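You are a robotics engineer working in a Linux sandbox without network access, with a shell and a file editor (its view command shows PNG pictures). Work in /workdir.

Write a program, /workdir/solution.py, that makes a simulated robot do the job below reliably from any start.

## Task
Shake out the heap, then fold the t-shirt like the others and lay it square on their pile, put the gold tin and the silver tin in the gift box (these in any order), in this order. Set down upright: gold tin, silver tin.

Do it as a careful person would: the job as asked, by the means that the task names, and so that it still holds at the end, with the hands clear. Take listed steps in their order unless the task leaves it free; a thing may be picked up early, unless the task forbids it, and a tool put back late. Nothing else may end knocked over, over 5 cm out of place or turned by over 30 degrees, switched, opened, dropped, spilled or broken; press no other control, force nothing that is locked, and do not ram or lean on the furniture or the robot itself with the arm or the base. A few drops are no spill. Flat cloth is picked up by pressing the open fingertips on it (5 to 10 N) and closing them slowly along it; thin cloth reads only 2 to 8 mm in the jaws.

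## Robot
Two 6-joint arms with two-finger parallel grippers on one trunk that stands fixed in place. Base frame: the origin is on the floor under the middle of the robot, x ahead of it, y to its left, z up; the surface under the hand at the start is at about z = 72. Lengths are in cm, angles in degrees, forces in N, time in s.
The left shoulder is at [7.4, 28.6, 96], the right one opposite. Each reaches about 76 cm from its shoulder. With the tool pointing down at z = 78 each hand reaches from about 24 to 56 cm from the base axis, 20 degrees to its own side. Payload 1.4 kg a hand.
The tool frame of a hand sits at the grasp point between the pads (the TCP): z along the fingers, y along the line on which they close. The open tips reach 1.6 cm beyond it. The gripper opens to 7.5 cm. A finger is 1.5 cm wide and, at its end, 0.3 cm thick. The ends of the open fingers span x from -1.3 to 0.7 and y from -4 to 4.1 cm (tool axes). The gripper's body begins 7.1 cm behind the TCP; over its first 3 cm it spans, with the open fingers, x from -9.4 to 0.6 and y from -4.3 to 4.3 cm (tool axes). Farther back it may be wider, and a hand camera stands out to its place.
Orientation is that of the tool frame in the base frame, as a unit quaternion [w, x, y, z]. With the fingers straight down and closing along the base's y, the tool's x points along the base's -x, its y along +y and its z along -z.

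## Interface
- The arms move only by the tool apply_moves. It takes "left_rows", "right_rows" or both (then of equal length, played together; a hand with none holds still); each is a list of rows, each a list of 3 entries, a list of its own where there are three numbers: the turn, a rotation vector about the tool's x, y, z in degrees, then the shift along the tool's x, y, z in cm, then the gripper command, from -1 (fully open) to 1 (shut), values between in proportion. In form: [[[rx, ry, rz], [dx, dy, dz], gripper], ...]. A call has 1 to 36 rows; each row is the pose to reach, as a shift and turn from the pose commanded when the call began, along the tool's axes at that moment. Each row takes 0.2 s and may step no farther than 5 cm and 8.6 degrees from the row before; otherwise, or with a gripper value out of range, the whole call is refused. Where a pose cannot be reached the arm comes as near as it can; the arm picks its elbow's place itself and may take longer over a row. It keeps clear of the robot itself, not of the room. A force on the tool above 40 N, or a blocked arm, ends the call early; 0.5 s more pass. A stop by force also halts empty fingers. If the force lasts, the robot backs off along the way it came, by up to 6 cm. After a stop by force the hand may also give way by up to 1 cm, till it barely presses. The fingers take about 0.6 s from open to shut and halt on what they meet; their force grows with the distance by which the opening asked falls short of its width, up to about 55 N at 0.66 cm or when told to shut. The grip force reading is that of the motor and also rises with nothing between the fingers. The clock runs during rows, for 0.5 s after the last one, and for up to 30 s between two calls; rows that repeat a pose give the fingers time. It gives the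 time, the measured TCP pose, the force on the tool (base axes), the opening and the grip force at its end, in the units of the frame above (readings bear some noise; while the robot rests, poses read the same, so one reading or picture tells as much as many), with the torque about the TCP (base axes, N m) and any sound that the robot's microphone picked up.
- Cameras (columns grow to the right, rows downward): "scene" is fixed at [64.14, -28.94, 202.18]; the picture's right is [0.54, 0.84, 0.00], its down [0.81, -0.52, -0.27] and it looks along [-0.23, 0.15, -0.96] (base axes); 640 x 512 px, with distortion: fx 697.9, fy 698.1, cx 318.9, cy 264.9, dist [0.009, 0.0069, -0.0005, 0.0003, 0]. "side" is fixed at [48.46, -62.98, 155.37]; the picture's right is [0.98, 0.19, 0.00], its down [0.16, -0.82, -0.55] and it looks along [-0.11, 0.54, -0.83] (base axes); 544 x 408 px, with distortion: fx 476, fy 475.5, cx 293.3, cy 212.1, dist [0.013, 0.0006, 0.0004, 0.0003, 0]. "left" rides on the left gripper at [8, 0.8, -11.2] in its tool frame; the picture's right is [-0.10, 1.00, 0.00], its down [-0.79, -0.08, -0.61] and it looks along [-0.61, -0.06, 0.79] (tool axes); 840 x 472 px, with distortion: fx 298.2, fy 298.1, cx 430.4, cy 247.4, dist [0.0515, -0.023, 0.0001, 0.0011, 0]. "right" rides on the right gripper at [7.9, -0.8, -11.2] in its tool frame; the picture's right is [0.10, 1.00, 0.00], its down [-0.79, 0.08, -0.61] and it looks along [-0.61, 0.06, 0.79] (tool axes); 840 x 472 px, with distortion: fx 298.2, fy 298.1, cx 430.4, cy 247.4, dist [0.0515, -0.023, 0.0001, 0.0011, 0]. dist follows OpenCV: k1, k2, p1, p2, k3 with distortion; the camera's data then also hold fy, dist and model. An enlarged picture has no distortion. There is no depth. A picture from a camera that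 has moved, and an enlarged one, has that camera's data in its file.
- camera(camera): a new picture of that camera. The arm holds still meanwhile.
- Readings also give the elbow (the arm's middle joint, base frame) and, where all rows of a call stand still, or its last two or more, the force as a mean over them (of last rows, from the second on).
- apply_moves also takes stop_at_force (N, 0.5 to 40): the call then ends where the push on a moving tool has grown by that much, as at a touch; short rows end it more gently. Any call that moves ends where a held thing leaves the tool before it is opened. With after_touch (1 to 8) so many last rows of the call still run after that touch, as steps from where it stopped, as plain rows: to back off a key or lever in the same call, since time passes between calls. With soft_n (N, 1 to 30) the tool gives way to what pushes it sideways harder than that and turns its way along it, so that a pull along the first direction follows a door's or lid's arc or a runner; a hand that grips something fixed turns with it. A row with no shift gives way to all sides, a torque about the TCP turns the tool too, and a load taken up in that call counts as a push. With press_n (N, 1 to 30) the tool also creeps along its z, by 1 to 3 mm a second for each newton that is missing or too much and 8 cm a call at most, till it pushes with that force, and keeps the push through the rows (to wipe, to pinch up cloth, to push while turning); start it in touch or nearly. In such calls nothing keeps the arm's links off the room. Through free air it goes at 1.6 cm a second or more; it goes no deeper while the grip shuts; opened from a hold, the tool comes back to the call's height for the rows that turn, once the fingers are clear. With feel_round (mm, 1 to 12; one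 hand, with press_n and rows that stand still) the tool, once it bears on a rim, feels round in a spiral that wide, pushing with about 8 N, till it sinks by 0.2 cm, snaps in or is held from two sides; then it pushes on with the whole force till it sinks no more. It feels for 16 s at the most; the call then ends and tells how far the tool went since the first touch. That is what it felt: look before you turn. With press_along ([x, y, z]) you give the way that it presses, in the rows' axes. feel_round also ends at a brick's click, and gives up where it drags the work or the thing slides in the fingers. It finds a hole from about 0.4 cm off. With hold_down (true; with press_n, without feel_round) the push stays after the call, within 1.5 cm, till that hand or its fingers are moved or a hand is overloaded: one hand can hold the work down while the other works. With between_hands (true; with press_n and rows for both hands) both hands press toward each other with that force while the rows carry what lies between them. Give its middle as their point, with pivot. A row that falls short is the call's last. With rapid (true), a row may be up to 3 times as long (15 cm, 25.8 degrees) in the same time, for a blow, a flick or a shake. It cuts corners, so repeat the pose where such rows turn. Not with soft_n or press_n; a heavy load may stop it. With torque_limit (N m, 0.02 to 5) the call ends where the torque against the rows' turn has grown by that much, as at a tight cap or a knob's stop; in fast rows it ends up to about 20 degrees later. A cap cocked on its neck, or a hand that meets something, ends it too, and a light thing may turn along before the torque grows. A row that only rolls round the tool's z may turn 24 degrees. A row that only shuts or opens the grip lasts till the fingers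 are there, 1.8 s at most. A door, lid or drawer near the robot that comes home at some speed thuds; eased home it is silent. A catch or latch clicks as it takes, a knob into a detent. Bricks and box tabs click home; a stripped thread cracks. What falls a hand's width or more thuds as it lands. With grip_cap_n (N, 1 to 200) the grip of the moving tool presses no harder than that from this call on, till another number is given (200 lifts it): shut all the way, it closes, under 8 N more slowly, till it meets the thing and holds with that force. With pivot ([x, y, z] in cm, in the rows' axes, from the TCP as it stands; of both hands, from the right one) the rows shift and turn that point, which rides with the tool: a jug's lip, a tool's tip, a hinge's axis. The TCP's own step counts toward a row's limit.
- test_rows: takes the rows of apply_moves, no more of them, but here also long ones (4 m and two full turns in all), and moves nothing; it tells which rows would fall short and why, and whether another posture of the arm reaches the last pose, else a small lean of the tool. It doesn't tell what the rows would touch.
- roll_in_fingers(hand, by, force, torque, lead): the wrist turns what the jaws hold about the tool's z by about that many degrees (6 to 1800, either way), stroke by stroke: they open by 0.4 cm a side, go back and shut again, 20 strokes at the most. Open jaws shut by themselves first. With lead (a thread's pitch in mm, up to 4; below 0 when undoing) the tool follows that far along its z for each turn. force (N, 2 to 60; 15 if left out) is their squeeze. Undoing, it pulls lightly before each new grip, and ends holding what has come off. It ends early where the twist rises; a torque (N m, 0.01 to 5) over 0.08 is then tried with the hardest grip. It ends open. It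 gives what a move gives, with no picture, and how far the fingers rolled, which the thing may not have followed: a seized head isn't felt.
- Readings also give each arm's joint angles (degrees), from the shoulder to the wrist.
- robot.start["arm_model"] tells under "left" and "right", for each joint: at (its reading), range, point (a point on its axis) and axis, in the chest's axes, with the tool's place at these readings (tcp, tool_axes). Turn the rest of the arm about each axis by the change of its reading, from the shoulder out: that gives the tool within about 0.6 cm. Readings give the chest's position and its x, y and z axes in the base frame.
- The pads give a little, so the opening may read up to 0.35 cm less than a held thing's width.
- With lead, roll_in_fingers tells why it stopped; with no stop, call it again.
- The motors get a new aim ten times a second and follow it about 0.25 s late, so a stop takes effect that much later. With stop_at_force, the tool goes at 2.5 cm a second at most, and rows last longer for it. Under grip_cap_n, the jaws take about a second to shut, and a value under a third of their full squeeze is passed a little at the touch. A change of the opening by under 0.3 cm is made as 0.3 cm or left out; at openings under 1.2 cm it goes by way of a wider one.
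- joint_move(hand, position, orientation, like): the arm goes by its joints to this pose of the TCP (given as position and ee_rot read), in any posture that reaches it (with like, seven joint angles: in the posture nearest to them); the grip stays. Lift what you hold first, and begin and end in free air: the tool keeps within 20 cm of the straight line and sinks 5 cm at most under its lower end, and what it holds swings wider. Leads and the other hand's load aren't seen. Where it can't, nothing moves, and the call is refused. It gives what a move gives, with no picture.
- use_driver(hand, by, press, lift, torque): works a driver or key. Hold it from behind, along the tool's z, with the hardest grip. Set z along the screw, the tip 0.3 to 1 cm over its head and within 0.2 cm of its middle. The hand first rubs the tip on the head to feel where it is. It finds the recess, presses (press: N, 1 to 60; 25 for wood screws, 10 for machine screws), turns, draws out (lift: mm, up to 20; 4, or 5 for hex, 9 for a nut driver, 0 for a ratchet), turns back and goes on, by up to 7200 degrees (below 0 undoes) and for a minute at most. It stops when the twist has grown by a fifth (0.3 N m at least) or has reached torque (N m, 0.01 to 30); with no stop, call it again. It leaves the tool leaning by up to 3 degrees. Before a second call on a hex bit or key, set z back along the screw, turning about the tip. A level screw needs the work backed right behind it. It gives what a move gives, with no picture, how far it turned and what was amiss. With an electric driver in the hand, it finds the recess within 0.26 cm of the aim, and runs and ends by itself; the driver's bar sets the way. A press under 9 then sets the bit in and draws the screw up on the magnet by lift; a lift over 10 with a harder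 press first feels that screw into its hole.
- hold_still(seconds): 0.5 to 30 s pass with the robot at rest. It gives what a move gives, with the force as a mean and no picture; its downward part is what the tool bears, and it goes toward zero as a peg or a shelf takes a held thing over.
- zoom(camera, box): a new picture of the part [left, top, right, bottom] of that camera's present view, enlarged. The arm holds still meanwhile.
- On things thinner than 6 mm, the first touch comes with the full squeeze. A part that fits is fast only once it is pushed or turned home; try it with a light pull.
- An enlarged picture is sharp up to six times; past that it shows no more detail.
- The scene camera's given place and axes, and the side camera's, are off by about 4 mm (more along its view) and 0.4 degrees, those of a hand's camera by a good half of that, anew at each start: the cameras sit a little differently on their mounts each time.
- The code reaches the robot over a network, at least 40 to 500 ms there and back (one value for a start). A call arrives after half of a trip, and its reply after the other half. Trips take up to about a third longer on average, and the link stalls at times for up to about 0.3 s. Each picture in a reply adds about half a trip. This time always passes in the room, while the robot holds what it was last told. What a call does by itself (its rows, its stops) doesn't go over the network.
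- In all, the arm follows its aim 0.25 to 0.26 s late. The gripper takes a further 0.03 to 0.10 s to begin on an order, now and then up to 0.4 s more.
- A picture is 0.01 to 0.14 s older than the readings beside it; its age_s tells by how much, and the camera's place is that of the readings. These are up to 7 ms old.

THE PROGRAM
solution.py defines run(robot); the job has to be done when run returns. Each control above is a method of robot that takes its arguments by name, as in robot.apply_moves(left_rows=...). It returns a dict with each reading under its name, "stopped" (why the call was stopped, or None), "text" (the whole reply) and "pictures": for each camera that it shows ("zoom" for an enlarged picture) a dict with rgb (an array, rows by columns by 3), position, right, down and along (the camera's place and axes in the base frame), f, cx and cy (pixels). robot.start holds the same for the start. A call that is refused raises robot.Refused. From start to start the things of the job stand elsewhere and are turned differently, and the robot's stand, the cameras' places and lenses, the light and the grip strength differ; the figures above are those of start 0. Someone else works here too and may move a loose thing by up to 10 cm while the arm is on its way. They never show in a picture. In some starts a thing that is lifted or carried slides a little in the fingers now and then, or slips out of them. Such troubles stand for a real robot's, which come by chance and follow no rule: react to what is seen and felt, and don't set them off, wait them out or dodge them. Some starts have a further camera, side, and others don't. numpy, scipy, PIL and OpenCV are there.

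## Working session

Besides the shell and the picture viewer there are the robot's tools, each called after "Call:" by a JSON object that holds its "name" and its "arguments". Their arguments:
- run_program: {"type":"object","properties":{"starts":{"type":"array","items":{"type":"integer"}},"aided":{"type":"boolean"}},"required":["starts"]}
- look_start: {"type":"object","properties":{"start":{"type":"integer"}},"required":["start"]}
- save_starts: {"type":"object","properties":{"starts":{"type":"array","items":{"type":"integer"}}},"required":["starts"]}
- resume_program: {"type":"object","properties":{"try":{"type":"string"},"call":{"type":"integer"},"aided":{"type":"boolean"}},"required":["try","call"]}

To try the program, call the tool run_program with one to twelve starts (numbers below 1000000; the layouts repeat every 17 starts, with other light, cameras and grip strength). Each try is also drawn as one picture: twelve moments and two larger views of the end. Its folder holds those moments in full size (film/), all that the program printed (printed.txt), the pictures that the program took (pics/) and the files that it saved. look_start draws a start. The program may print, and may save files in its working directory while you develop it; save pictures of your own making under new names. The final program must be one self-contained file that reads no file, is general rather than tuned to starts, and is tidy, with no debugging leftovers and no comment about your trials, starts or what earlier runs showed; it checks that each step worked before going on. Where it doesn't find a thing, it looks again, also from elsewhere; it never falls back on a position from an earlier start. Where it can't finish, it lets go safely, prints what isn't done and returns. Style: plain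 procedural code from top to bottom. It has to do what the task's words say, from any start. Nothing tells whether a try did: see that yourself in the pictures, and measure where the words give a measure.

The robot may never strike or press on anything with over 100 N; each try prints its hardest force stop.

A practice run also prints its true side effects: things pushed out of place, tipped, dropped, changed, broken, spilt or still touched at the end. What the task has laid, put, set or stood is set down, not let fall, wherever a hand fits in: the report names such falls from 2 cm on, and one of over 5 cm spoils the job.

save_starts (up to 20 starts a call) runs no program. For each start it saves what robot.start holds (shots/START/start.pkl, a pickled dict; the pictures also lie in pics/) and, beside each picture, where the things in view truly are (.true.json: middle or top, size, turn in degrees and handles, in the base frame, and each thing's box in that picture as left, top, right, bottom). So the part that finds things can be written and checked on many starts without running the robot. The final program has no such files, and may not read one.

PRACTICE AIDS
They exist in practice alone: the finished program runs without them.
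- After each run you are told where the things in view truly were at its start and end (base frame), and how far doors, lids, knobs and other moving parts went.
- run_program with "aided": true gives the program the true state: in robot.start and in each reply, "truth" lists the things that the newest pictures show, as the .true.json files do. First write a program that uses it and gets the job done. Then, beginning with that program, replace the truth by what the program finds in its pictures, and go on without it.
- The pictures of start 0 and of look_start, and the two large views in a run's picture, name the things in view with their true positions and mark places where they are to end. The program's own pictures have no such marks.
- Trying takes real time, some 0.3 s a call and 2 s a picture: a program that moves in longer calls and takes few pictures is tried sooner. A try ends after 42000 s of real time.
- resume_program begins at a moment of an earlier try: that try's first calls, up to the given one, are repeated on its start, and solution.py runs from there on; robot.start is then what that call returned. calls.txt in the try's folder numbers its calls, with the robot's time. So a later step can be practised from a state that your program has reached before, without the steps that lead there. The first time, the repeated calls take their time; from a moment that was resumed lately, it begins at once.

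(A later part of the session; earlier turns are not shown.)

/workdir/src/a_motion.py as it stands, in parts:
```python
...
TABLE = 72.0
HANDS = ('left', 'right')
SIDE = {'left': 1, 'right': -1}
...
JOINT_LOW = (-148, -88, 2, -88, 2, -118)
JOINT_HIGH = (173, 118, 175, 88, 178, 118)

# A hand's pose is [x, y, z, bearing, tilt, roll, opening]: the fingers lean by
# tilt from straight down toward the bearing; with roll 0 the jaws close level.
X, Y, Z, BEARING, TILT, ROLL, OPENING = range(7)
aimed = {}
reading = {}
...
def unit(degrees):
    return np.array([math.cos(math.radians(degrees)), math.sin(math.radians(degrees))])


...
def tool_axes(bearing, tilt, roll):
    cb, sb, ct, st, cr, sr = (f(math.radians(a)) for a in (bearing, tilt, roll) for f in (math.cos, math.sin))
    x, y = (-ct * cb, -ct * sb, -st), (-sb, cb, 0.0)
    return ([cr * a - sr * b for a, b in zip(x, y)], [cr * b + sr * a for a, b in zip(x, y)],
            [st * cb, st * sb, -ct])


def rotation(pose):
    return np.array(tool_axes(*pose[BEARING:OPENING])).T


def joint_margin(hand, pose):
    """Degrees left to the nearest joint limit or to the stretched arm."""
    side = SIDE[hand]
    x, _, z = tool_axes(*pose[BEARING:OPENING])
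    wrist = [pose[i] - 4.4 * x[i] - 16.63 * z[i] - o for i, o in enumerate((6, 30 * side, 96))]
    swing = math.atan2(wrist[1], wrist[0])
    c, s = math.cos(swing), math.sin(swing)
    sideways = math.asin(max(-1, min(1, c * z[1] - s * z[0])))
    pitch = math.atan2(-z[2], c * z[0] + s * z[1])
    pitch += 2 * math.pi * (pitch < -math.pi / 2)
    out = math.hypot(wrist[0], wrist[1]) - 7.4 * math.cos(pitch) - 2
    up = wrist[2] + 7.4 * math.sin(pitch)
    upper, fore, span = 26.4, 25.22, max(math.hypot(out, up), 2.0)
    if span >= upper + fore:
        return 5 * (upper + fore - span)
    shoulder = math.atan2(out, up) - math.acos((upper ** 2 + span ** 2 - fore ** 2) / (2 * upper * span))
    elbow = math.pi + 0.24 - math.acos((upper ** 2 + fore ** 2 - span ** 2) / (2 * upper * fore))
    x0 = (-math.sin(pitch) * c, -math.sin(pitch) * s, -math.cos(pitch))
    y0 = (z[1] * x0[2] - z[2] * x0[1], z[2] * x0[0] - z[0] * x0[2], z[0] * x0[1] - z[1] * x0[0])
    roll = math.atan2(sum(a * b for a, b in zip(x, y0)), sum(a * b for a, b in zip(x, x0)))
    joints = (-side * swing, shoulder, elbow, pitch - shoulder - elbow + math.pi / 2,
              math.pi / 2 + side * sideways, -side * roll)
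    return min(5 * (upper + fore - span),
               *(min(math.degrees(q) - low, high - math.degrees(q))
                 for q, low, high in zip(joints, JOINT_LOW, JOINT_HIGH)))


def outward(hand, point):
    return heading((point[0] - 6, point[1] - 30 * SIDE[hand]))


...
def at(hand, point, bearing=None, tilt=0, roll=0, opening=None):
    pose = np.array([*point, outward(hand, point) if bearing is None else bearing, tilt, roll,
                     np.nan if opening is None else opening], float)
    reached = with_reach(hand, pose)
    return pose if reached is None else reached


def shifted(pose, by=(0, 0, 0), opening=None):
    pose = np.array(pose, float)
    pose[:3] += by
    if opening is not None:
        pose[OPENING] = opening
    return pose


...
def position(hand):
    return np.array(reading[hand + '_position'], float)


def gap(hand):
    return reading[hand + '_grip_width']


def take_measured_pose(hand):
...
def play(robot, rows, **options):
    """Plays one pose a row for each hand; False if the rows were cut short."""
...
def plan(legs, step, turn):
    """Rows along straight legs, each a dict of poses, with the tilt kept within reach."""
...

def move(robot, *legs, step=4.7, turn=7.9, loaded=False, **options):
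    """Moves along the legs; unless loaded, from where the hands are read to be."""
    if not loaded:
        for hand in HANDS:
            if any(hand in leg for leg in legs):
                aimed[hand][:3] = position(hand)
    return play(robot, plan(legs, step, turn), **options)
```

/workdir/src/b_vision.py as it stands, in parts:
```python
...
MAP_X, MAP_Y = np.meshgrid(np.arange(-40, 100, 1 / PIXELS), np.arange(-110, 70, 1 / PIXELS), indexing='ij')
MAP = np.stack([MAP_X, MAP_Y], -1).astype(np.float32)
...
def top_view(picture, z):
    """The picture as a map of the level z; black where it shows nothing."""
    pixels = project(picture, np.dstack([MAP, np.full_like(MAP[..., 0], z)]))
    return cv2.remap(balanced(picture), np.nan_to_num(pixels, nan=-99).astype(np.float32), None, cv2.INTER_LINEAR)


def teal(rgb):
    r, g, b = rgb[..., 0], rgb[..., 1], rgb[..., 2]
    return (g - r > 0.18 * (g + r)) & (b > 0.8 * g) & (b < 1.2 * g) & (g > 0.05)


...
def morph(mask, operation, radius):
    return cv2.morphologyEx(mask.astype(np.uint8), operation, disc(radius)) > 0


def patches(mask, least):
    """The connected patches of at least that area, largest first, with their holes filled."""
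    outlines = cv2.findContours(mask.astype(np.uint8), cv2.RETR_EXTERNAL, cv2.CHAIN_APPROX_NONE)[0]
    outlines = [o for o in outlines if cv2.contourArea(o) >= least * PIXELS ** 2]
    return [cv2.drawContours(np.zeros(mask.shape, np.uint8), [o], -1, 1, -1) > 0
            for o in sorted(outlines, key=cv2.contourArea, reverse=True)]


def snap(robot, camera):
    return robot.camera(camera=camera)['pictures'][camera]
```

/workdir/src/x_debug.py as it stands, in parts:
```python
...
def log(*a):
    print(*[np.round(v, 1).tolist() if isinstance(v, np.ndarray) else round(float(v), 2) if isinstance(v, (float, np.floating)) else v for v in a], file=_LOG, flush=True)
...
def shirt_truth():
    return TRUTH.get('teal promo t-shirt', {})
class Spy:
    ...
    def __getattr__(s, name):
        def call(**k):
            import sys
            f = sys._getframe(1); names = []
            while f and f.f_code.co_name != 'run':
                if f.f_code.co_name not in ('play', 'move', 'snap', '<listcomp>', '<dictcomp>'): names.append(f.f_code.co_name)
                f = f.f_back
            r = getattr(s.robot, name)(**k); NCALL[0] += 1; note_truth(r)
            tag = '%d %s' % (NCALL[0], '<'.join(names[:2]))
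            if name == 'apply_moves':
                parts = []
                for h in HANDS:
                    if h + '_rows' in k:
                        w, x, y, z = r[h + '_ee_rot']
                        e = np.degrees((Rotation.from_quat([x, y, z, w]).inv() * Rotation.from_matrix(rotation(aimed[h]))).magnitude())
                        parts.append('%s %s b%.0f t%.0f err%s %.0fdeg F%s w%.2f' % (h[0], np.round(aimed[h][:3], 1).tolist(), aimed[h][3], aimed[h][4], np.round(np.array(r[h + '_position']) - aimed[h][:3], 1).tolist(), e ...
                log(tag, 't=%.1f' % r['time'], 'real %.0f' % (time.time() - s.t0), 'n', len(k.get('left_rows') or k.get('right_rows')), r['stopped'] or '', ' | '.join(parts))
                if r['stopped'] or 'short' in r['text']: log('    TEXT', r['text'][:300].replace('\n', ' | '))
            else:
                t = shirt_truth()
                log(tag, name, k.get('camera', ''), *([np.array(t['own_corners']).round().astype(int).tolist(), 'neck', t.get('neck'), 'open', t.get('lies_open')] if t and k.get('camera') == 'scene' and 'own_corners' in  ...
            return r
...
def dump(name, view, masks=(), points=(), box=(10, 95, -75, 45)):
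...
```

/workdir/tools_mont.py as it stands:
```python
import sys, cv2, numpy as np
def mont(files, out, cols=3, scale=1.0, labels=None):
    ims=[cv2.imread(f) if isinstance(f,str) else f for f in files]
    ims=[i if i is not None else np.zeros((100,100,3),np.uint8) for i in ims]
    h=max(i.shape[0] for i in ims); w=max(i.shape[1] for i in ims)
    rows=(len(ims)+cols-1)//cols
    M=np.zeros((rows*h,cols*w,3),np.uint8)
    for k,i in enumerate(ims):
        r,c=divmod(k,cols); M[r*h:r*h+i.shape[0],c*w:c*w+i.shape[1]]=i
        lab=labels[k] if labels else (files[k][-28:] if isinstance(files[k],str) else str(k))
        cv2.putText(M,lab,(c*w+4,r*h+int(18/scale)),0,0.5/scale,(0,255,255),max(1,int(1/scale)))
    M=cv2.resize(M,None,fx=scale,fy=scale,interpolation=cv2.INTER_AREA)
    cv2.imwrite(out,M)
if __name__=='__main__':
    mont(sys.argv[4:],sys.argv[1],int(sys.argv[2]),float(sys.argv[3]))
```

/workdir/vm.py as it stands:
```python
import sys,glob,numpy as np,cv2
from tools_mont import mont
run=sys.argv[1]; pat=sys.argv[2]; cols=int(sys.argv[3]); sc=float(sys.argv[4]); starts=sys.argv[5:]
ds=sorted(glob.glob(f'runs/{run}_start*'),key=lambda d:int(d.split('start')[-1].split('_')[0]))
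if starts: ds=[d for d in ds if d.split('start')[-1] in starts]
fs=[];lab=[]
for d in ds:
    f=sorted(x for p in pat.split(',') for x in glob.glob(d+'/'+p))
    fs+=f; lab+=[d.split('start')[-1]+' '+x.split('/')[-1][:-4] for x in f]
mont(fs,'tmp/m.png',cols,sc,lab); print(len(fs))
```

View /workdir/runs/008_start11/film.png

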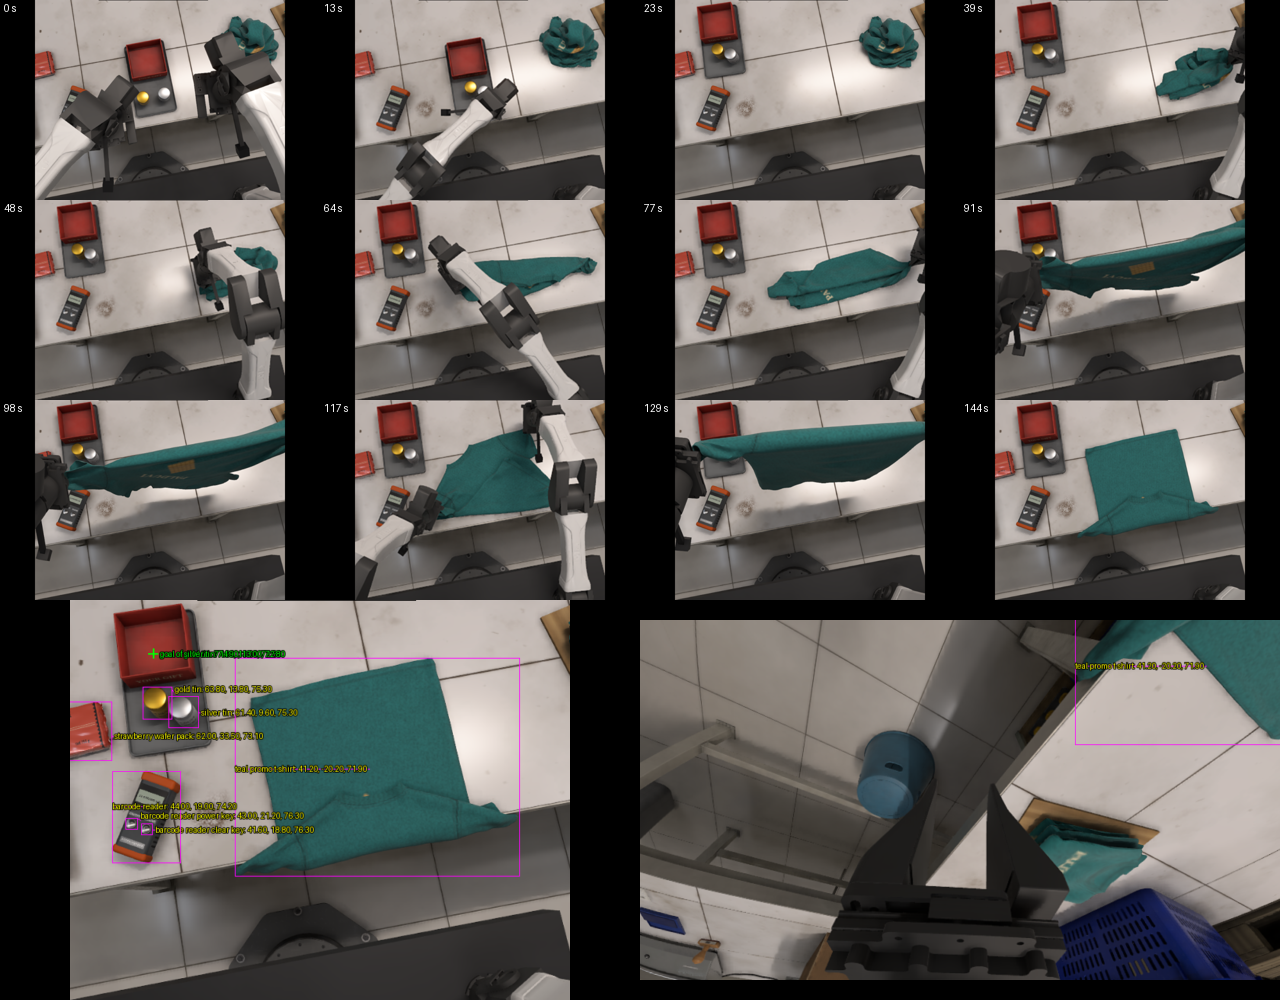

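```bash
cd /workdir && ls runs/008_start1/film runs/008_start11/film | head -30 | tr '\n' ' '; python3 - <<'E'
import cv2,glob
from tools_mont import mont
a=cv2.imread('start0/pics/000_left.png')
f=sorted(glob.glob('runs/008_start11/film/*'))
b=cv2.imread(f[1]); print(f[1],b.shape)
g=sorted(glob.glob('runs/008_start6/film/*')); c=cv2.imread(g[1])
d=cv2.imread('shots/8/pics/000_side.png')
mont([a,b,c,d],'tmp/m.png',2,0.9,['left cam','11','6','8 side'])
E
```

```text
runs/008_start1/film: 00_0s.png 01_8s.png 02_22s.png 03_27s.png 04_38s.png 05_44s.png 06_52s.png 07_62s.png 08_76s.png 09_84s.png 10_93s.png 11_100s.png  runs/008_start11/film: 00_0s.png 01_13s.png 02_23s.png 03_39s.png 04_48s.png 05_64s.png 06_77s.png 07_91s.png 08_98s.png 09_117s.png 10_129s.png 11_144s.png runs/008_start11/film/01_13s.png (400, 640, 3)
```

View /workdir/tmp/m.png

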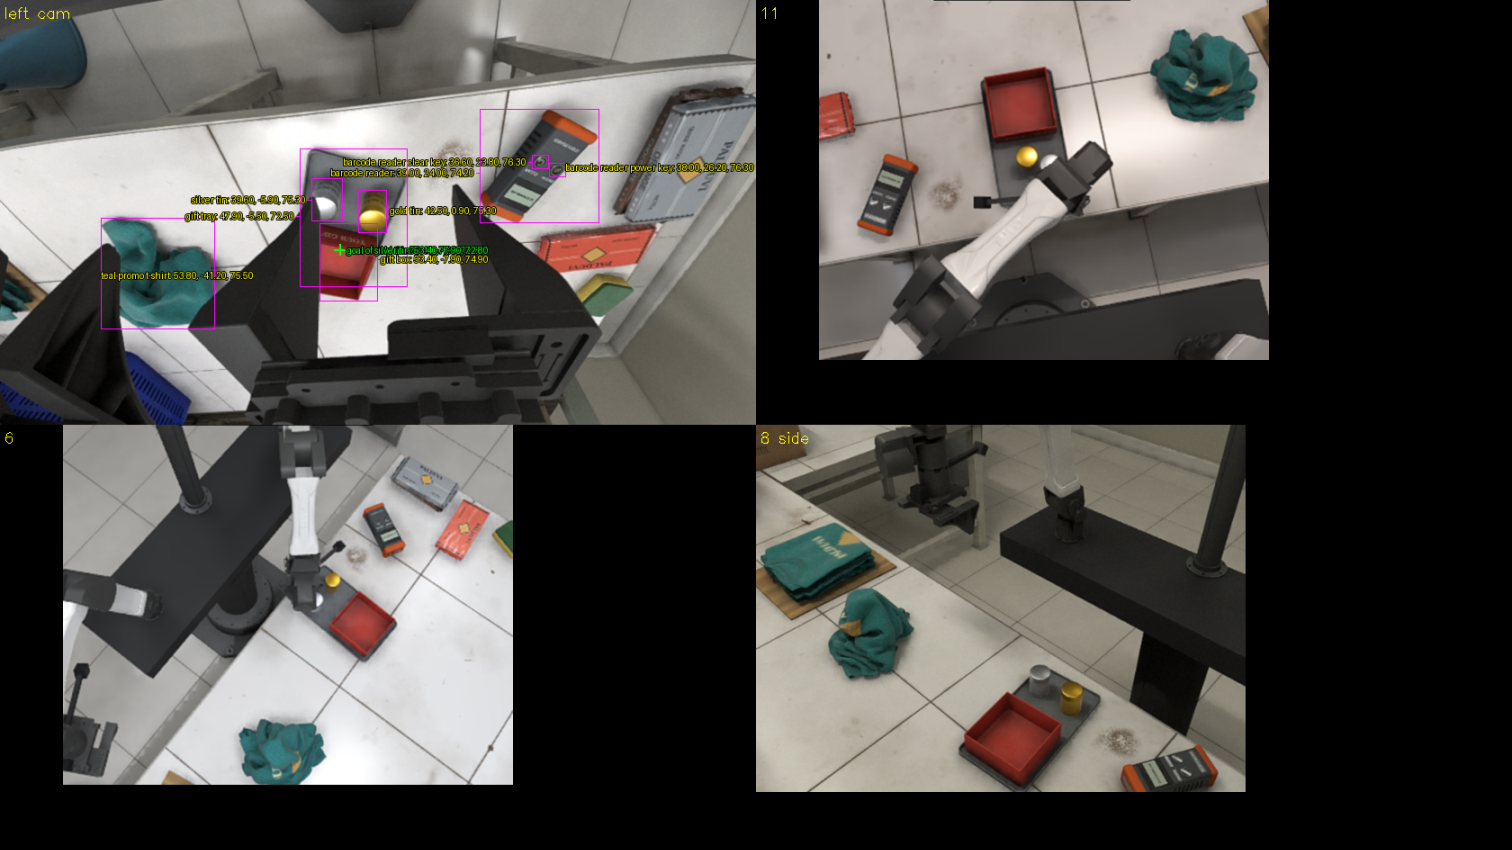

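```bash
cd /workdir
python3 - <<'E'
s=open('src/a_motion.py').read()
a=s.index("def move(")
s=s[:a]+'''def move(robot, *legs, step=4.7, turn=7.9, **options):
    """Moves along the legs from where the hands are read to be, which takes out the arms' sag."""
    for hand in HANDS:
        if any(hand in leg for leg in legs):
            aimed[hand][:3] = position(hand)
    return play(robot, plan(legs, step, turn), **options)
'''
open('src/a_motion.py','w').write(s)
s=open('src/x_debug.py').read()
s=s.replace("""                if r['stopped'] or 'short' in r['text']: log('    TEXT', r['text'][:300].replace('\\n', ' | '))""",
"""                extra = [l for l in r['text'].split('\\n') if not l.startswith(('time', 'left_', 'right_', 'chest', 'truth'))]
                if extra: log('    TEXT', ' | '.join(extra)[:500])""")
open('src/x_debug.py','w').write(s)
E
cat > src/c_cloth.py <<'E'


place = {}
def parked(hand, opening=None):
    return at(hand, (28, 40, 100) if hand == 'left' else (22, -54, 100), opening=opening)
def here(hand, by=(0, 0, 0), opening=None):
    return shifted([*position(hand), *aimed[hand][BEARING:]], by, opening)
def pinch_pose(hand, spot, bearing=None, roll=0):
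    pose = at(hand, (*spot, TABLE + 2), bearing, 0, roll)
    pose[:3] = np.array([*spot, TABLE + 0.3]) - 1.6 * rotation(pose)[:, 2]
    return pose
def pinch(robot, poses, width=3.5, force=6):
    move(robot, {h: shifted(p, (0, 0, 7), width) for h, p in poses.items()})
    move(robot, {h: shifted(p, (0, 0, 0.5), width) for h, p in poses.items()}, step=3)
    tilts = [p[TILT] for p in poses.values()]
    for group in ([list(poses)] if max(tilts) - min(tilts) <= 16 else [[h] for h in poses]):
        tilt = math.radians(np.mean([poses[h][TILT] for h in group]))
        openings = [width] * 4 + list(np.linspace(width, 1.3, 4)[1:]) + [0]
        play(robot, {h: [shifted(aimed[h], opening=o) for o in openings] for h in group}, press_n=force,
             press_along=[math.sin(tilt), 0, math.cos(tilt)])
    return all(gap(h) > 0.08 for h in poses)
def shake(robot, hands, times=2):
    play(robot, {h: [shifted(aimed[h], (0, 0, -10)), aimed[h]] * times for h in hands}, rapid=True)
def let_go(robot, hands, park=True):
    move(robot, {h: here(h, (0, 0, 0.3), 3) for h in hands})
    move(robot, {h: here(h, (0, 0, 10)) for h in hands}, *([{h: parked(h) for h in hands}] * park))
def see(robot, name):
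    view = top_view(snap(robot, 'scene'), TABLE + 0.6)
    mask = morph(teal(view), cv2.MORPH_CLOSE, 0.75) & (MAP_X > place['edge'] - 1) & (MAP_Y > -54)
    found = patches(mask, 20)
    mask = found[0] if found else mask
    dump(name, view, [mask])
    return view, mask
def tip_spot(mask, score, radius=3.0):
    points = MAP[mask]
    tip = points[np.argmax(score(points))]
    return points[np.linalg.norm(points - tip, axis=1) < radius].mean(0), tip
def tension():
    return reading['right_ft_force'][1] - reading['left_ft_force'][1]
def pair(x, z, width, middle, tilt=0, bearing=12):
    return {h: at(h, (x, middle + SIDE[h] * width / 2, z), -SIDE[h] * bearing, tilt) for h in HANDS}
def stretch(robot, width, z, middle, x=46):
    move(robot, {h: here(h, (0, 0, 6)) for h in HANDS}, pair(x, z, width - 2, middle))
    for k in range(7):
        width = position('left')[1] - position('right')[1]
        if tension() > 6: break
        move(robot, pair(x, z, width + 3, middle))
    log('stretched', width, tension())
    shake(robot, HANDS)
    return width
def which(p):
    c = np.array(shirt_truth()['own_corners']); d = np.linalg.norm(c[:, :2] - p[:2], axis=1)
    return int(d.argmin()), round(float(d.min()), 1)
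E
cat > src/e6.py <<'E'


def run(robot):
    robot = Spy(robot); reading.update(robot.start); place['edge'] = 33
    aimed['left'] = np.array([34, 7.7, 76, -12, 0, 0, 0.]); aimed['right'] = np.array([34, -45.7, 76, 12, 0, 0, 0.])
    let_go(robot, ['right'])
    base = rotation(aimed['right']).T
    for tilt in (0, 15):
        for y in (0, -18, -30, -45):
            poses = [np.array([x, y, 78, 0, tilt, 0, 3.]) for x in (34, 30, 28, 26, 24, 22, 20, 18)]
            if y == 0: poses = poses[:0]
            if not poses: continue
            r = robot.robot.test_rows(right_rows=[[Rotation.from_matrix(base @ rotation(p)).as_rotvec(degrees=True).tolist(), (base @ (p[:3] - position('right'))).tolist(), 0] for p in poses])
            log('TEST', tilt, y, list(r), r['text'][:700])
    view, mask = see(robot, 'sleeves')
    spot = tip_spot(mask, lambda p: p[:, 0] + p[:, 1])[0]; log(spot, which(spot))
    pinch(robot, {'right': pinch_pose('right', spot)})
    middle = -20
    width = stretch(robot, 35, 128, middle)
    snap(robot, 'side'); snap(robot, 'scene')
    move(robot, pair(70, 120, width, middle))
    move(robot, pair(70, 118, width, middle), pair(36, 79, width, middle), step=4)
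    move(robot, pair(35, 75.5, width, middle))
    let_go(robot, HANDS)
    see(robot, 'side'); snap(robot, 'side')
    print(shirt_truth().get('lies_open'))
E
cat > mk.sh <<'E'
#!/bin/sh
cd /workdir; cat src/a_motion.py src/b_vision.py src/x_debug.py src/c_cloth.py "$@" > solution.py; python3 -m py_compile solution.py
E
chmod +x mk.sh; ./mk.sh src/e6.py
```

```text
(no output)
```

Call:
{"name": "resume_program", "arguments": {"try": "008_start11", "call": 70, "aided": true}}

```text
start 11: the program ran to its end; ended at 177 s after 30 calls; force stops 0; side effects: none; picture: runs/009_start11/film.png
truly, at the start (base frame, cm): teal promo t-shirt middle [56.3, -47.1, 75.6], its own corners (two of the hem, then the upper outer ends) [[55.9, -54.5, 72.3], [54.2, -45.9, 74.0], [66.4, -45.6, 72.1], [48.6, -52.5, 72.1]], the middle of its top edge [61.1, -37.8, 72.3], 17% lying open; gold tin middle [42.8, -5.8, 75.3], turned -90.0 degrees; gift box top [56.3, -9.4, 72.8], turned -90.0 degrees; silver tin middle [42.8, -13.2, 75.3], turned -90.0 degrees; barcode reader clear key middle [41.6, 18.8, 76.3], slid to -0.0 (shut 0.0, open 0.2); barcode reader power key middle [43.0, 21.2, 76.3], slid to -0.0 (shut 0.0, open 0.2); barcode reader middle [44.0, 19.0, 74.2], turned -30.0 degrees; gift tray middle [50.3, -9.5, 72.5], turned -90.0 degrees; gift box middle [56.3, -9.4, 74.9], turned -90.0 degrees
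truly, at the end (base frame, cm): teal promo t-shirt middle [59.4, 3.5, 74.7], its own corners (two of the hem, then the upper outer ends) [[51.3, 1.7, 72.2], [68.0, -0.4, 72.8], [34.6, 9.2, 73.4], [66.9, -0.1, 72.2]], the middle of its top edge [60.8, 7.2, 80.7], 24% lying open; gold tin middle [63.8, 13.8, 75.3], turned -94.0 degrees; gift box top [74.9, 13.0, 72.8], turned -92.0 degrees; silver tin middle [61.4, 9.6, 75.3], turned -91.0 degrees; barcode reader power key middle [43.0, 21.2, 76.3], slid to -0.0 (shut 0.0, open 0.2); barcode reader clear key middle [41.6, 18.8, 76.3], slid to -0.0 (shut 0.0, open 0.2); barcode reader middle [44.0, 19.0, 74.2], turned -30.0 degrees; strawberry wafer pack middle [62.0, 33.5, 73.1], turned -86.0 degrees
truly, parts that move: barcode reader clear key slides from 0 (shut) to 2 (open) mm: -0 at the start, -0 to -0 on the way, -0 at the end; barcode reader power key slides from 0 (shut) to 2 (open) mm: -0 at the start, -0 to -0 on the way, -0 at the end
0.24
```

```bash
cd /workdir; cut -c1-420 runs/009_start11/log.txt
```

```text
1 let_go t=135.8 real 8 n 1  r [33.1, -44.7, 74.1] b12 t0 err[-0.6, -1.2, -0.6] 1deg F[0.0, 0.0, 2.9] w2.94
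    TEXT right joints allow a turn about the tool's z of: [170.0, -80.0]
2 let_go t=138.9 real 37 n 12  r [22.0, -54.0, 100.0] b-56 t0 err[-0.3, -0.2, -1.2] 1deg F[0.0, 1.2, -1.6] w2.94
    TEXT right joints allow a turn about the tool's z of: [120.0, -120.0]
TEST 0 -18 ['stopped', 'text', 'every row is in reach', 'truth', 'pictures'] every row is in reach
TEST 0 -30 ['stopped', 'text', 'right hand would fall short', 'truth', 'pictures'] right hand would fall short: row 8 (row 8: the arm would meet the robot's body; short by 2.3 cm and 0.0 degrees; no clear posture reaches the last pose from here; it does with the tool turned by [-21.0, 21.0, 0.0] degrees about the base axes)
TEST 0 -45 ['stopped', 'text', 'every row is in reach', 'truth', 'pictures'] every row is in reach
TEST 15 -18 ['stopped', 'text', 'right hand would fall short', 'truth', 'pictures'] right hand would fall short: row 7, 8 (row 7: the arm would meet the robot's body; short by 1.5 cm and 0.0 degrees; no clear posture reaches the last pose from here; it does with the tool turned by [-10.0, 11.0, -3.0] degrees about the base axes)
TEST 15 -30 ['stopped', 'text', 'right hand would fall short', 'truth', 'pictures'] right hand would fall short: row 6, 7, 8 (row 6: the arm would meet the robot's body; short by 1.7 cm and 0.0 degrees; no clear posture reaches the last pose from here; it does with the tool turned by [20.0, 21.0, 6.0] degrees about the base axes)
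TEST 15 -45 ['stopped', 'text', 'right hand would fall short', 'truth', 'pictures'] right hand would fall short: row 8 (row 8: the arm would meet the robot's body; short by 1.2 cm and 0.0 degrees; no clear posture reaches the last pose from here; it does with the tool turned by [-10.0, 11.0, -3.0] degrees about the base axes)
3 see camera scene [[62, -36, 72], [65, -2, 73], [34, 9, 75], [32, -38, 64]] neck [41.4, -16.0, 72.8] open 0.67
[64.19999694824219, -3.5] (1, 2.3)
4 pinch t=143.7 real 79 n 15  r [63.3, -3.9, 80.5] b24 t40 err[-0.6, 0.1, 1.3] 1deg F[-2.4, -2.3, -0.1] w3.56
    TEXT right joints allow a turn about the tool's z of: [120.0, -120.0]
5 pinch t=145.6 real 96 n 3  r [63.3, -3.9, 74.0] b24 t40 err[0.3, 0.5, 0.3] 1deg F[-0.3, 0.1, 0.5] w3.25
    TEXT right joints allow a turn about the tool's z of: [120.0, -120.0]
6 pinch t=153.2 real 172 n 8  r [63.3, -3.9, 74.0] b24 t40 err[2.5, 1.5, -0.4] 6deg F[-2.1, -0.4, 6.0] w0.00
    TEXT right joints allow a turn about the tool's z of: [120.0, -120.0]
7 stretch t=157.2 real 209 n 16  l [46.0, -3.5, 128.0] b-12 t82 err[-0.4, -0.4, -2.1] 3deg F[-0.8, 1.7, -3.6] w0.29 | r [46.0, -36.5, 128.0] b12 t66 err[-2.2, -1.3, -4.8] 0deg F[-0.3, 0.8, -2.1] w0.00
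    TEXT left joints allow a turn about the tool's z of: [120.0, -110.0] | right joints allow a turn about the tool's z of: [140.0, -100.0]
8 stretch t=158.2 real 222 n 2  l [46.0, -1.6, 128.0] b-12 t80 err[-0.2, -0.1, 0.8] 2deg F[-1.3, 1.5, -3.5] w0.29 | r [46.0, -38.4, 128.0] b12 t68 err[-0.0, -0.1, 0.2] 0deg F[-1.1, 0.2, -2.1] w0.00
    TEXT left joints allow a turn about the tool's z of: [120.0, -110.0] | right joints allow a turn about the tool's z of: [130.0, -100.0]
9 stretch t=159.2 real 234 n 1  l [46.0, -0.1, 128.0] b-12 t78 err[0.6, -0.4, -0.9] 3deg F[1.9, -2.7, 2.0] w0.29 | r [46.0, -39.9, 128.0] b12 t68 err[0.1, 0.0, -0.2] 0deg F[-0.7, 0.8, -1.9] w0.00
    TEXT left joints allow a turn about the tool's z of: [120.0, -110.0] | right joints allow a turn about the tool's z of: [130.0, -100.0]
10 stretch t=160.1 real 241 n 1  l [46.0, 1.2, 128.0] b-12 t76 err[-0.5, 0.6, 1.3] 2deg F[-1.0, 0.4, -1.4] w0.29 | r [46.0, -41.2, 128.0] b12 t70 err[0.1, 0.0, -0.1] 1deg F[0.7, -0.6, 1.3] w0.00
    TEXT left joints allow a turn about the tool's z of: [120.0, -110.0] | right joints allow a turn about the tool's z of: [130.0, -100.0]
11 stretch t=160.9 real 248 n 1  l [46.0, 3.0, 128.0] b-12 t74 err[0.6, -0.8, -1.5] 4deg F[1.8, -1.4, 1.3] w0.29 | r [46.0, -43.0, 128.0] b12 t70 err[-0.2, 0.1, 0.3] 0deg F[-0.9, 0.8, -2.6] w0.00
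    TEXT left joints allow a turn about the tool's z of: [120.0, -110.0] | right joints allow a turn about the tool's z of: [140.0, -100.0]
12 stretch t=162.0 real 254 n 1  l [46.0, 4.0, 128.0] b-12 t74 err[-0.0, -0.1, 0.0] 3deg F[0.4, -0.3, -0.4] w0.29 | r [46.0, -44.0, 128.0] b12 t72 err[0.4, -0.2, -0.7] 1deg F[-0.1, -0.2, 0.2] w0.00
    TEXT left joints allow a turn about the tool's z of: [120.0, -110.0] | right joints allow a turn about the tool's z of: [140.0, -100.0]
13 stretch t=162.9 real 261 n 1  l [46.0, 5.6, 128.0] b-12 t72 err[-0.5, 0.5, 1.2] 2deg F[-0.5, 1.5, -2.6] w0.29 | r [46.0, -45.6, 128.0] b12 t72 err[-0.4, 0.3, 1.0] 0deg F[-0.8, 1.7, -1.5] w0.00
    TEXT left joints allow a turn about the tool's z of: [120.0, -110.0] | right joints allow a turn about the tool's z of: [140.0, -100.0]
14 stretch t=163.8 real 267 n 1  l [46.0, 7.2, 128.0] b-12 t72 err[0.1, -0.1, -0.5] 3deg F[0.9, -1.8, 1.4] w0.29 | r [46.0, -47.2, 128.0] b12 t74 err[0.4, -0.3, -0.9] 1deg F[0.8, -0.7, 1.6] w0.00
    TEXT left joints allow a turn about the tool's z of: [120.0, -110.0] | right joints allow a turn about the tool's z of: [140.0, -100.0]
stretched 51.34 1.1
15 shake<stretch t=165.7 real 280 n 4  l [46.0, 7.2, 128.0] b-12 t72 err[-0.0, 0.1, 0.2] 1deg F[-1.0, 0.6, -1.2] w0.29 | r [46.0, -47.2, 128.0] b12 t74 err[-0.3, -0.1, 0.8] 1deg F[-0.7, 2.5, -1.0] w0.00
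    TEXT left joints allow a turn about the tool's z of: [120.0, -110.0] | right joints allow a turn about the tool's z of: [140.0, -100.0]
16  camera side
17  camera scene [[47, 10, 74], [47, -2, 92], [47, 8, 126], [56, 2, 77]] neck [50.1, 10.8, 100.2] open 0.09
18  t=168.0 real 297 n 6  l [70.0, 5.7, 120.0] b-12 t94 err[0.0, 0.1, -1.6] 3deg F[-4.4, 0.9, -2.5] w0.29 | r [70.0, -45.7, 120.0] b12 t92 err[0.4, 0.2, -1.3] 1deg F[-2.6, 0.9, -1.4] w0.00
    TEXT left joints allow a turn about the tool's z of: [110.0, -120.0] | right joints allow a turn about the tool's z of: [110.0, -110.0]
19  t=171.5 real 335 n 14  l [36.0, 5.7, 79.0] b-12 t0 err[0.8, 1.1, 2.1] 1deg F[-1.9, 0.4, 1.2] w0.29 | r [36.0, -45.7, 79.0] b12 t0 err[0.4, -0.5, 0.7] 1deg F[0.3, 0.0, 0.6] w0.00
    TEXT left joints allow a turn about the tool's z of: [150.0, -90.0] | right joints allow a turn about the tool's z of: [160.0, -80.0]
20  t=172.5 real 354 n 2  l [35.0, 5.7, 75.5] b-12 t0 err[0.0, 0.1, 0.1] 1deg F[1.1, 0.6, 0.1] w0.29 | r [35.0, -45.7, 75.5] b12 t0 err[-0.1, 0.1, -0.1] 1deg F[1.3, -0.6, 0.7] w0.00
    TEXT left joints allow a turn about the tool's z of: [150.0, -90.0] | right joints allow a turn about the tool's z of: [160.0, -80.0]
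21 let_go t=173.4 real 367 n 1  l [35.0, 5.7, 75.9] b-12 t0 err[-0.4, 0.1, -0.3] 1deg F[0.9, -0.1, 0.0] w2.99 | r [34.9, -45.5, 75.7] b12 t0 err[-0.2, 0.1, -0.3] 1deg F[-0.5, 0.3, -0.6] w2.99
    TEXT left joints allow a turn about the tool's z of: [150.0, -90.0] | right joints allow a turn about the tool's z of: [160.0, -80.0]
22 let_go t=176.6 real 388 n 12  l [28.0, 40.0, 100.0] b24 t0 err[-0.4, -0.7, 0.4] 2deg F[0.0, -0.8, -1.3] w2.99 | r [22.0, -54.0, 100.0] b-56 t0 err[0.1, -0.2, -0.6] 1deg F[0.0, -0.6, 0.2] w2.99
    TEXT left joints allow a turn about the tool's z of: [130.0, -120.0] | right joints allow a turn about the tool's z of: [120.0, -120.0]
23 see camera scene [[51, 2, 72], [68, 0, 73], [35, 9, 73], [67, 0, 72]] neck [60.8, 7.2, 80.7] open 0.24
24  camera side
```

```bash
cd /workdir && python3 - <<'E'
s=open('src/a_motion.py').read()
a=s.index("def joint_margin("); b=s.index("def outward(")
s=s[:a]+'''def posture(hand, pose):
    """The joint angles at a pose in radians, and the cm left to the stretched arm."""
    side = SIDE[hand]
    x, _, z = tool_axes(*pose[BEARING:OPENING])
    wrist = [pose[i] - 4.4 * x[i] - 16.63 * z[i] - o for i, o in enumerate((6, 30 * side, 96))]
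    swing = math.atan2(wrist[1], wrist[0])
    c, s = math.cos(swing), math.sin(swing)
    sideways = math.asin(max(-1, min(1, c * z[1] - s * z[0])))
    pitch = math.atan2(-z[2], c * z[0] + s * z[1])
    pitch += 2 * math.pi * (pitch < -math.pi / 2)
    out = math.hypot(wrist[0], wrist[1]) - 7.4 * math.cos(pitch) - 2
    up = wrist[2] + 7.4 * math.sin(pitch)
    spare = UPPER_ARM + FOREARM - math.hypot(out, up)
    span = min(max(math.hypot(out, up), 2.0), UPPER_ARM + FOREARM - 1e-6)
    shoulder = math.atan2(out, up) - math.acos((UPPER_ARM ** 2 + span ** 2 - FOREARM ** 2) / (2 * UPPER_ARM * span))
    elbow = math.pi + 0.24 - math.acos((UPPER_ARM ** 2 + FOREARM ** 2 - span ** 2) / (2 * UPPER_ARM * FOREARM))
    x0 = (-math.sin(pitch) * c, -math.sin(pitch) * s, -math.cos(pitch))
    y0 = (z[1] * x0[2] - z[2] * x0[1], z[2] * x0[0] - z[0] * x0[2], z[0] * x0[1] - z[1] * x0[0])
    roll = math.atan2(sum(a * b for a, b in zip(x, y0)), sum(a * b for a, b in zip(x, x0)))
    return (-side * swing, shoulder, elbow, pitch - shoulder - elbow + math.pi / 2,
            math.pi / 2 + side * sideways, -side * roll), spare


def joint_margin(hand, pose):
    """Degrees left to the nearest joint limit or to the stretched arm."""
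    joints, spare = posture(hand, pose)
    return min(5 * spare, *(min(math.degrees(q) - low, high - math.degrees(q))
                            for q, low, high in zip(joints, JOINT_LOW, JOINT_HIGH)))


def pressing(hand, pose, force):
    """The pose to command so that the soft arm stays at this one and presses down with that force."""
    (swing, shoulder, elbow, wrist, _, _), _ = posture(hand, pose)
    along = unit(-SIDE[hand] * math.degrees(swing))
    tcp = np.array([(pose[:2] - (6, 30 * SIDE[hand])) @ along, pose[Z]])
    joints = np.cumsum([(2, 96), UPPER_ARM * np.array([math.sin(shoulder), math.cos(shoulder)]),
                        FOREARM * np.array([math.sin(shoulder + elbow - 0.24), math.cos(shoulder + elbow - 0.24)])], 0)
    arms = tcp - joints
    turns = force * arms[:, 0] / JOINT_STIFFNESS
    command = shifted(pose, (*(along * (turns @ arms[:, 1])), -turns @ arms[:, 0]))
    command[TILT] -= math.degrees(turns.sum())
    return command


'''+s[b:]
s=s.replace("JOINT_HIGH = (173, 118, 175, 88, 178, 118)\n","JOINT_HIGH = (173, 118, 175, 88, 178, 118)\nUPPER_ARM, FOREARM = 26.4, 25.22\nJOINT_STIFFNESS = np.array([8000, 8000, 1000])  # shoulder, elbow, wrist in N cm per radian\n")
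open('src/a_motion.py','w').write(s)
s=open('src/x_debug.py').read()
s=s.replace("if not l.startswith(('time', 'left_', 'right_', 'chest', 'truth'))]","if not l.startswith(('time', 'left_', 'right_', 'chest', 'truth')) and 'joints allow' not in l]")
open('src/x_debug.py','w').write(s)
E
cat > src/e7.py <<'E'


def run(robot):
    robot = Spy(robot); reading.update(robot.start)
    for h in HANDS: take_measured_pose(h)
    move(robot, {h: parked(h) for h in HANDS})
    for h, spot in (('right', (32, -16)), ('right', (50, -14)), ('right', (60, -14)), ('right', (66, -12)), ('left', (32, -14)), ('left', (38, -18))):
        p = pinch_pose(h, spot); log('--', h, p, 'cmd', pressing(h, p, 6))
        move(robot, {h: shifted(p, (0, 0, 14), 3.5)}, {h: shifted(p, (0, 0, 4), 3.5)})
        move(robot, {h: shifted(p, opening=3.5)}, {h: shifted(pressing(h, p, 6), opening=3.5)}, step=2.5)
        log('   off', position(h) - p[:3], reading[h + '_ft_force'])
        play(robot, {h: [shifted(aimed[h], opening=o) for o in (2.7, 2, 1.3, 0)]})
        log('   off', position(h) - p[:3], reading[h + '_ft_force'], reading.get(h + '_mean force'))
        play(robot, plan([{h: shifted(p, (0, 0, 0), 0)}, {h: shifted(p, (0, 0, 14), 0)}], 4.7, 7.9))
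        log('   up', position(h) - p[:3])
        if spot == (66, -12): move(robot, {h: parked(h)})
E
./mk.sh src/e7.py; python3 dry.py 3; grep -e '^--' tmp/dry_start3/log.txt
```

```text
time 50.000000000000014
-- right [32.0, -16.0, 73.9, 28.3, 0.0, 0.0, nan] cmd [31.8, -16.1, 73.1, 28.3, -0.2, 0.0, nan]
-- right [50.0, -14.0, 73.9, 20.0, 0.0, 0.0, nan] cmd [49.5, -14.2, 72.0, 20.0, -1.3, 0.0, nan]
-- right [59.5, -14.2, 73.8, 16.5, 20.0, 0.0, nan] cmd [57.4, -14.8, 70.9, 16.5, 15.1, 0.0, nan]
-- right [65.1, -12.3, 73.6, 16.7, 36.0, 0.0, nan] cmd [62.1, -13.2, 69.4, 16.7, 28.3, 0.0, nan]
-- left [31.9, -13.8, 73.9, -59.4, 8.0, 0.0, nan] cmd [31.3, -12.8, 71.7, -59.4, 5.2, 0.0, nan]
-- left [37.6, -17.5, 73.8, -56.3, 24.0, 0.0, nan] cmd [36.3, -15.4, 70.6, -56.3, 18.4, 0.0, nan]
```

Call:
{"name": "run_program", "arguments": {"starts": [3]}}

```text
start 3: the program ran to its end; ended at 51 s after 26 calls; force stops 0; side effects: none; picture: runs/010_start3/film.png
truly, at the start (base frame, cm): teal promo t-shirt middle [45.2, -33.9, 75.5], its own corners (two of the hem, then the upper outer ends) [[39.1, -36.4, 72.1], [44.2, -31.6, 72.1], [56.0, -34.9, 72.1], [47.5, -37.8, 72.1]], the middle of its top edge [46.7, -36.1, 79.6], 17% lying open; gold tin middle [33.2, 9.6, 75.3], turned -88.0 degrees; gift box top [46.8, 6.4, 72.8], turned -88.0 degrees; silver tin middle [33.4, 2.2, 75.3], turned -88.0 degrees; gift tray middle [40.8, 6.2, 72.5], turned -88.0 degrees; gift box middle [46.8, 6.4, 74.9], turned -88.0 degrees; barcode reader clear key middle [31.6, 33.8, 76.3], slid to -0.0 (shut 0.0, open 0.2); barcode reader middle [34.0, 34.0, 74.2], turned -30.0 degrees; barcode reader power key middle [33.0, 36.2, 76.3], slid to -0.0 (shut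 0.0, open 0.2)
truly, at the end (base frame, cm): teal promo t-shirt middle [45.2, -33.9, 75.5], its own corners (two of the hem, then the upper outer ends) [[39.1, -36.4, 72.1], [44.2, -31.6, 72.1], [56.0, -34.9, 72.1], [47.5, -37.8, 72.1]], the middle of its top edge [46.7, -36.1, 79.6], 17% lying open; gold tin middle [33.2, 9.6, 75.3], turned -88.0 degrees; gift box top [46.8, 6.4, 72.8], turned -88.0 degrees; silver tin middle [33.4, 2.2, 75.3], turned -88.0 degrees; gift tray middle [40.8, 6.2, 72.5], turned -88.0 degrees; gift box middle [46.8, 6.4, 74.9], turned -88.0 degrees; folded teal t-shirt middle [41.5, -69.0, 77.8], turned -98.0 degrees; folded teal t-shirt middle [42.0, -69.1, 75.7], turned -97.0 degrees; folded teal t-shirt middle [41.4, -69.8, 73.6], turned -100.0 degrees; t-shirt board middle [41.5, -69.1, 72.3], turned -98.0 degrees
truly, parts that move: barcode reader clear key slides from 0 (shut) to 2 (open) mm: -0 at the start, -0 to -0 on the way, -0 at the end; barcode reader power key slides from 0 (shut) to 2 (open) mm: -0 at the start, -0 to -0 on the way, -0 at the end
```

```bash
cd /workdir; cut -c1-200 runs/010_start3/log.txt
```

```text
1  t=2.3 real 1 n 8  l [28.0, 40.0, 100.0] b24 t0 err[-0.3, -0.1, -0.0] 1deg F[-1.5, -1.0, -1.5] w7.50 | r [22.0, -54.0, 100.0] b-56 t0 err[-0.2, 0.3, -0.3] 1deg F[-1.1, 1.7, -0.8] w7.50
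-- right [32.0, -16.0, 73.9, 28.3, 0.0, 0.0, nan] cmd [31.8, -16.1, 73.1, 28.3, -0.2, 0.0, nan]
2  t=5.8 real 4 n 14  r [32.0, -16.0, 77.9] b28 t0 err[0.3, -0.0, 0.9] 2deg F[0.2, 1.2, 1.4] w3.54
3  t=7.1 real 5 n 3  r [31.8, -16.1, 73.1] b28 t-0 err[0.3, 0.0, 0.5] 1deg F[-0.1, -1.2, 8.7] w3.54
   off [0.1, -0.1, -0.3] [-0.1, -1.2, 8.7]
4  t=9.0 real 6 n 4  r [31.8, -16.1, 73.1] b28 t-0 err[-0.1, 0.7, 0.4] 3deg F[-0.4, 0.1, 5.0] w0.00
   off [-0.3, 0.6, -0.4] [-0.4, 0.1, 5.0] [-0.65, 0.95, 5.84]
5  t=10.5 real 7 n 4  r [32.0, -16.0, 87.9] b28 t0 err[-0.5, -0.0, -1.2] 1deg F[-0.4, -0.3, -1.8] w0.00
   up [-0.5, -0.0, 12.8]
-- right [50.0, -14.0, 73.9, 20.0, 0.0, 0.0, nan] cmd [49.5, -14.2, 72.0, 20.0, -1.3, 0.0, nan]
6  t=12.6 real 9 n 7  r [50.0, -14.0, 77.9] b20 t0 err[0.3, 0.1, 1.2] 1deg F[-3.3, -1.3, 0.1] w3.54
7  t=14.2 real 10 n 4  r [49.5, -14.2, 72.0] b20 t-1 err[0.7, 0.3, 1.6] 2deg F[1.4, 0.5, 9.6] w3.52
   off [0.2, 0.2, -0.3] [1.4, 0.5, 9.6]
8  t=15.8 real 11 n 4  r [49.5, -14.2, 72.0] b20 t-1 err[0.5, 1.0, 1.6] 3deg F[-0.5, 1.4, 6.1] w0.00
   off [0.0, 0.8, -0.3] [-0.5, 1.4, 6.1] [0.39, 1.55, 6.94]
9  t=17.3 real 12 n 4  r [50.0, -14.0, 87.9] b20 t2 err[-0.2, 0.2, -1.1] 1deg F[-1.7, 0.6, -0.8] w0.00
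   up [-0.2, 0.2, 12.9]
-- right [59.5, -14.2, 73.8, 16.5, 20.0, 0.0, nan] cmd [57.4, -14.8, 70.9, 16.5, 15.1, 0.0, nan]
10  t=19.2 real 14 n 6  r [59.5, -14.2, 77.8] b17 t20 err[0.3, -0.1, 1.4] 1deg F[0.6, -0.4, 0.8] w3.47
11  t=21.0 real 15 n 5  r [57.4, -14.8, 70.9] b17 t15 err[2.0, 0.4, 2.8] 5deg F[-0.9, -0.4, 7.2] w3.45
   off [-0.1, -0.2, -0.1] [-0.9, -0.4, 7.2]
12  t=22.8 real 16 n 4  r [57.4, -14.8, 70.9] b17 t15 err[1.7, 1.4, 2.7] 6deg F[-3.6, 1.3, 5.8] w0.00
   off [-0.4, 0.8, -0.2] [-3.6, 1.3, 5.8] [-2.77, 0.73, 6.84]
13  t=24.3 real 17 n 4  r [59.5, -14.2, 87.8] b17 t24 err[0.2, 0.4, -0.5] 2deg F[2.3, 1.2, 0.5] w0.00
   up [0.2, 0.4, 13.5]
-- right [65.1, -12.3, 73.6, 16.7, 36.0, 0.0, nan] cmd [62.1, -13.2, 69.4, 16.7, 28.3, 0.0, nan]
14  t=26.0 real 19 n 5  r [65.1, -12.3, 77.6] b17 t36 err[-0.1, -0.3, 0.9] 1deg F[-1.5, 0.4, 0.6] w3.52
15  t=27.8 real 20 n 5  r [62.1, -13.2, 69.4] b17 t28 err[2.9, 0.8, 4.1] 7deg F[-6.8, -3.0, 11.2] w3.50
   off [-0.2, -0.1, -0.1] [-6.8, -3.0, 11.2]
16  t=29.5 real 21 n 4  r [62.1, -13.2, 69.4] b17 t28 err[2.5, 1.9, 4.1] 7deg F[-3.4, 0.5, 7.0] w0.00
   off [-0.5, 1.0, -0.1] [-3.4, 0.5, 7.0] [-4.54, -0.47, 8.87]
17  t=31.2 real 22 n 5  r [65.1, -12.3, 87.6] b17 t36 err[-0.4, 0.1, -1.9] 1deg F[-1.5, 0.0, -0.6] w0.00
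   up [-0.4, 0.1, 12.1]
18  t=34.7 real 25 n 14  r [22.0, -54.0, 100.0] b-56 t0 err[0.1, -0.8, 0.3] 0deg F[-1.2, 0.6, -0.7] w0.00
-- left [31.9, -13.8, 73.9, -59.4, 8.0, 0.0, nan] cmd [31.3, -12.8, 71.7, -59.4, 5.2, 0.0, nan]
19  t=38.5 real 27 n 15  l [31.9, -13.8, 77.9] b-59 t8 err[0.5, 0.1, 0.4] 1deg F[0.2, 0.9, 0.1] w3.50
20  t=40.0 real 28 n 4  l [31.3, -12.8, 71.7] b-59 t5 err[0.9, -1.1, 2.6] 4deg F[0.3, 1.6, 8.6] w3.50
   off [0.3, -0.1, 0.3] [0.3, 1.6, 8.6]
21  t=42.2 real 30 n 4  l [31.3, -12.8, 71.7] b-59 t5 err[0.1, -1.6, 2.5] 4deg F[-1.3, 0.6, 3.8] w0.00
   off [-0.5, -0.6, 0.3] [-1.3, 0.6, 3.8] [-0.8, 0.13, 6.15]
22  t=43.8 real 31 n 4  l [31.9, -13.8, 87.9] b-59 t12 err[-0.2, 0.0, -1.2] 0deg F[-1.2, 1.4, -0.5] w0.00
   up [-0.2, 0.0, 12.8]
-- left [37.6, -17.5, 73.8, -56.3, 24.0, 0.0, nan] cmd [36.3, -15.4, 70.6, -56.3, 18.4, 0.0, nan]
23  t=45.5 real 33 n 5  l [37.6, -17.5, 77.8] b-56 t24 err[0.2, -0.3, 1.8] 1deg F[-2.3, 2.1, -0.5] w3.54
24  t=47.2 real 34 n 5  l [36.3, -15.4, 70.6] b-56 t18 err[1.4, -2.1, 3.5] 7deg F[-0.1, 0.8, 9.3] w3.54
   off [0.1, -0.1, 0.4] [-0.1, 0.8, 9.3]
25  t=49.1 real 36 n 4  l [36.3, -15.4, 70.6] b-56 t18 err[0.7, -2.6, 3.5] 7deg F[-3.0, 2.8, 8.0] w0.00
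   off [-0.6, -0.6, 0.3] [-3.0, 2.8, 8.0] [-2.17, 1.27, 8.04]
26  t=50.7 real 37 n 4  l [37.6, -17.5, 87.8] b-56 t26 err[-0.0, -0.0, -1.7] 0deg F[2.5, -3.0, 0.6] w0.00
   up [-0.0, -0.0, 12.3]
```

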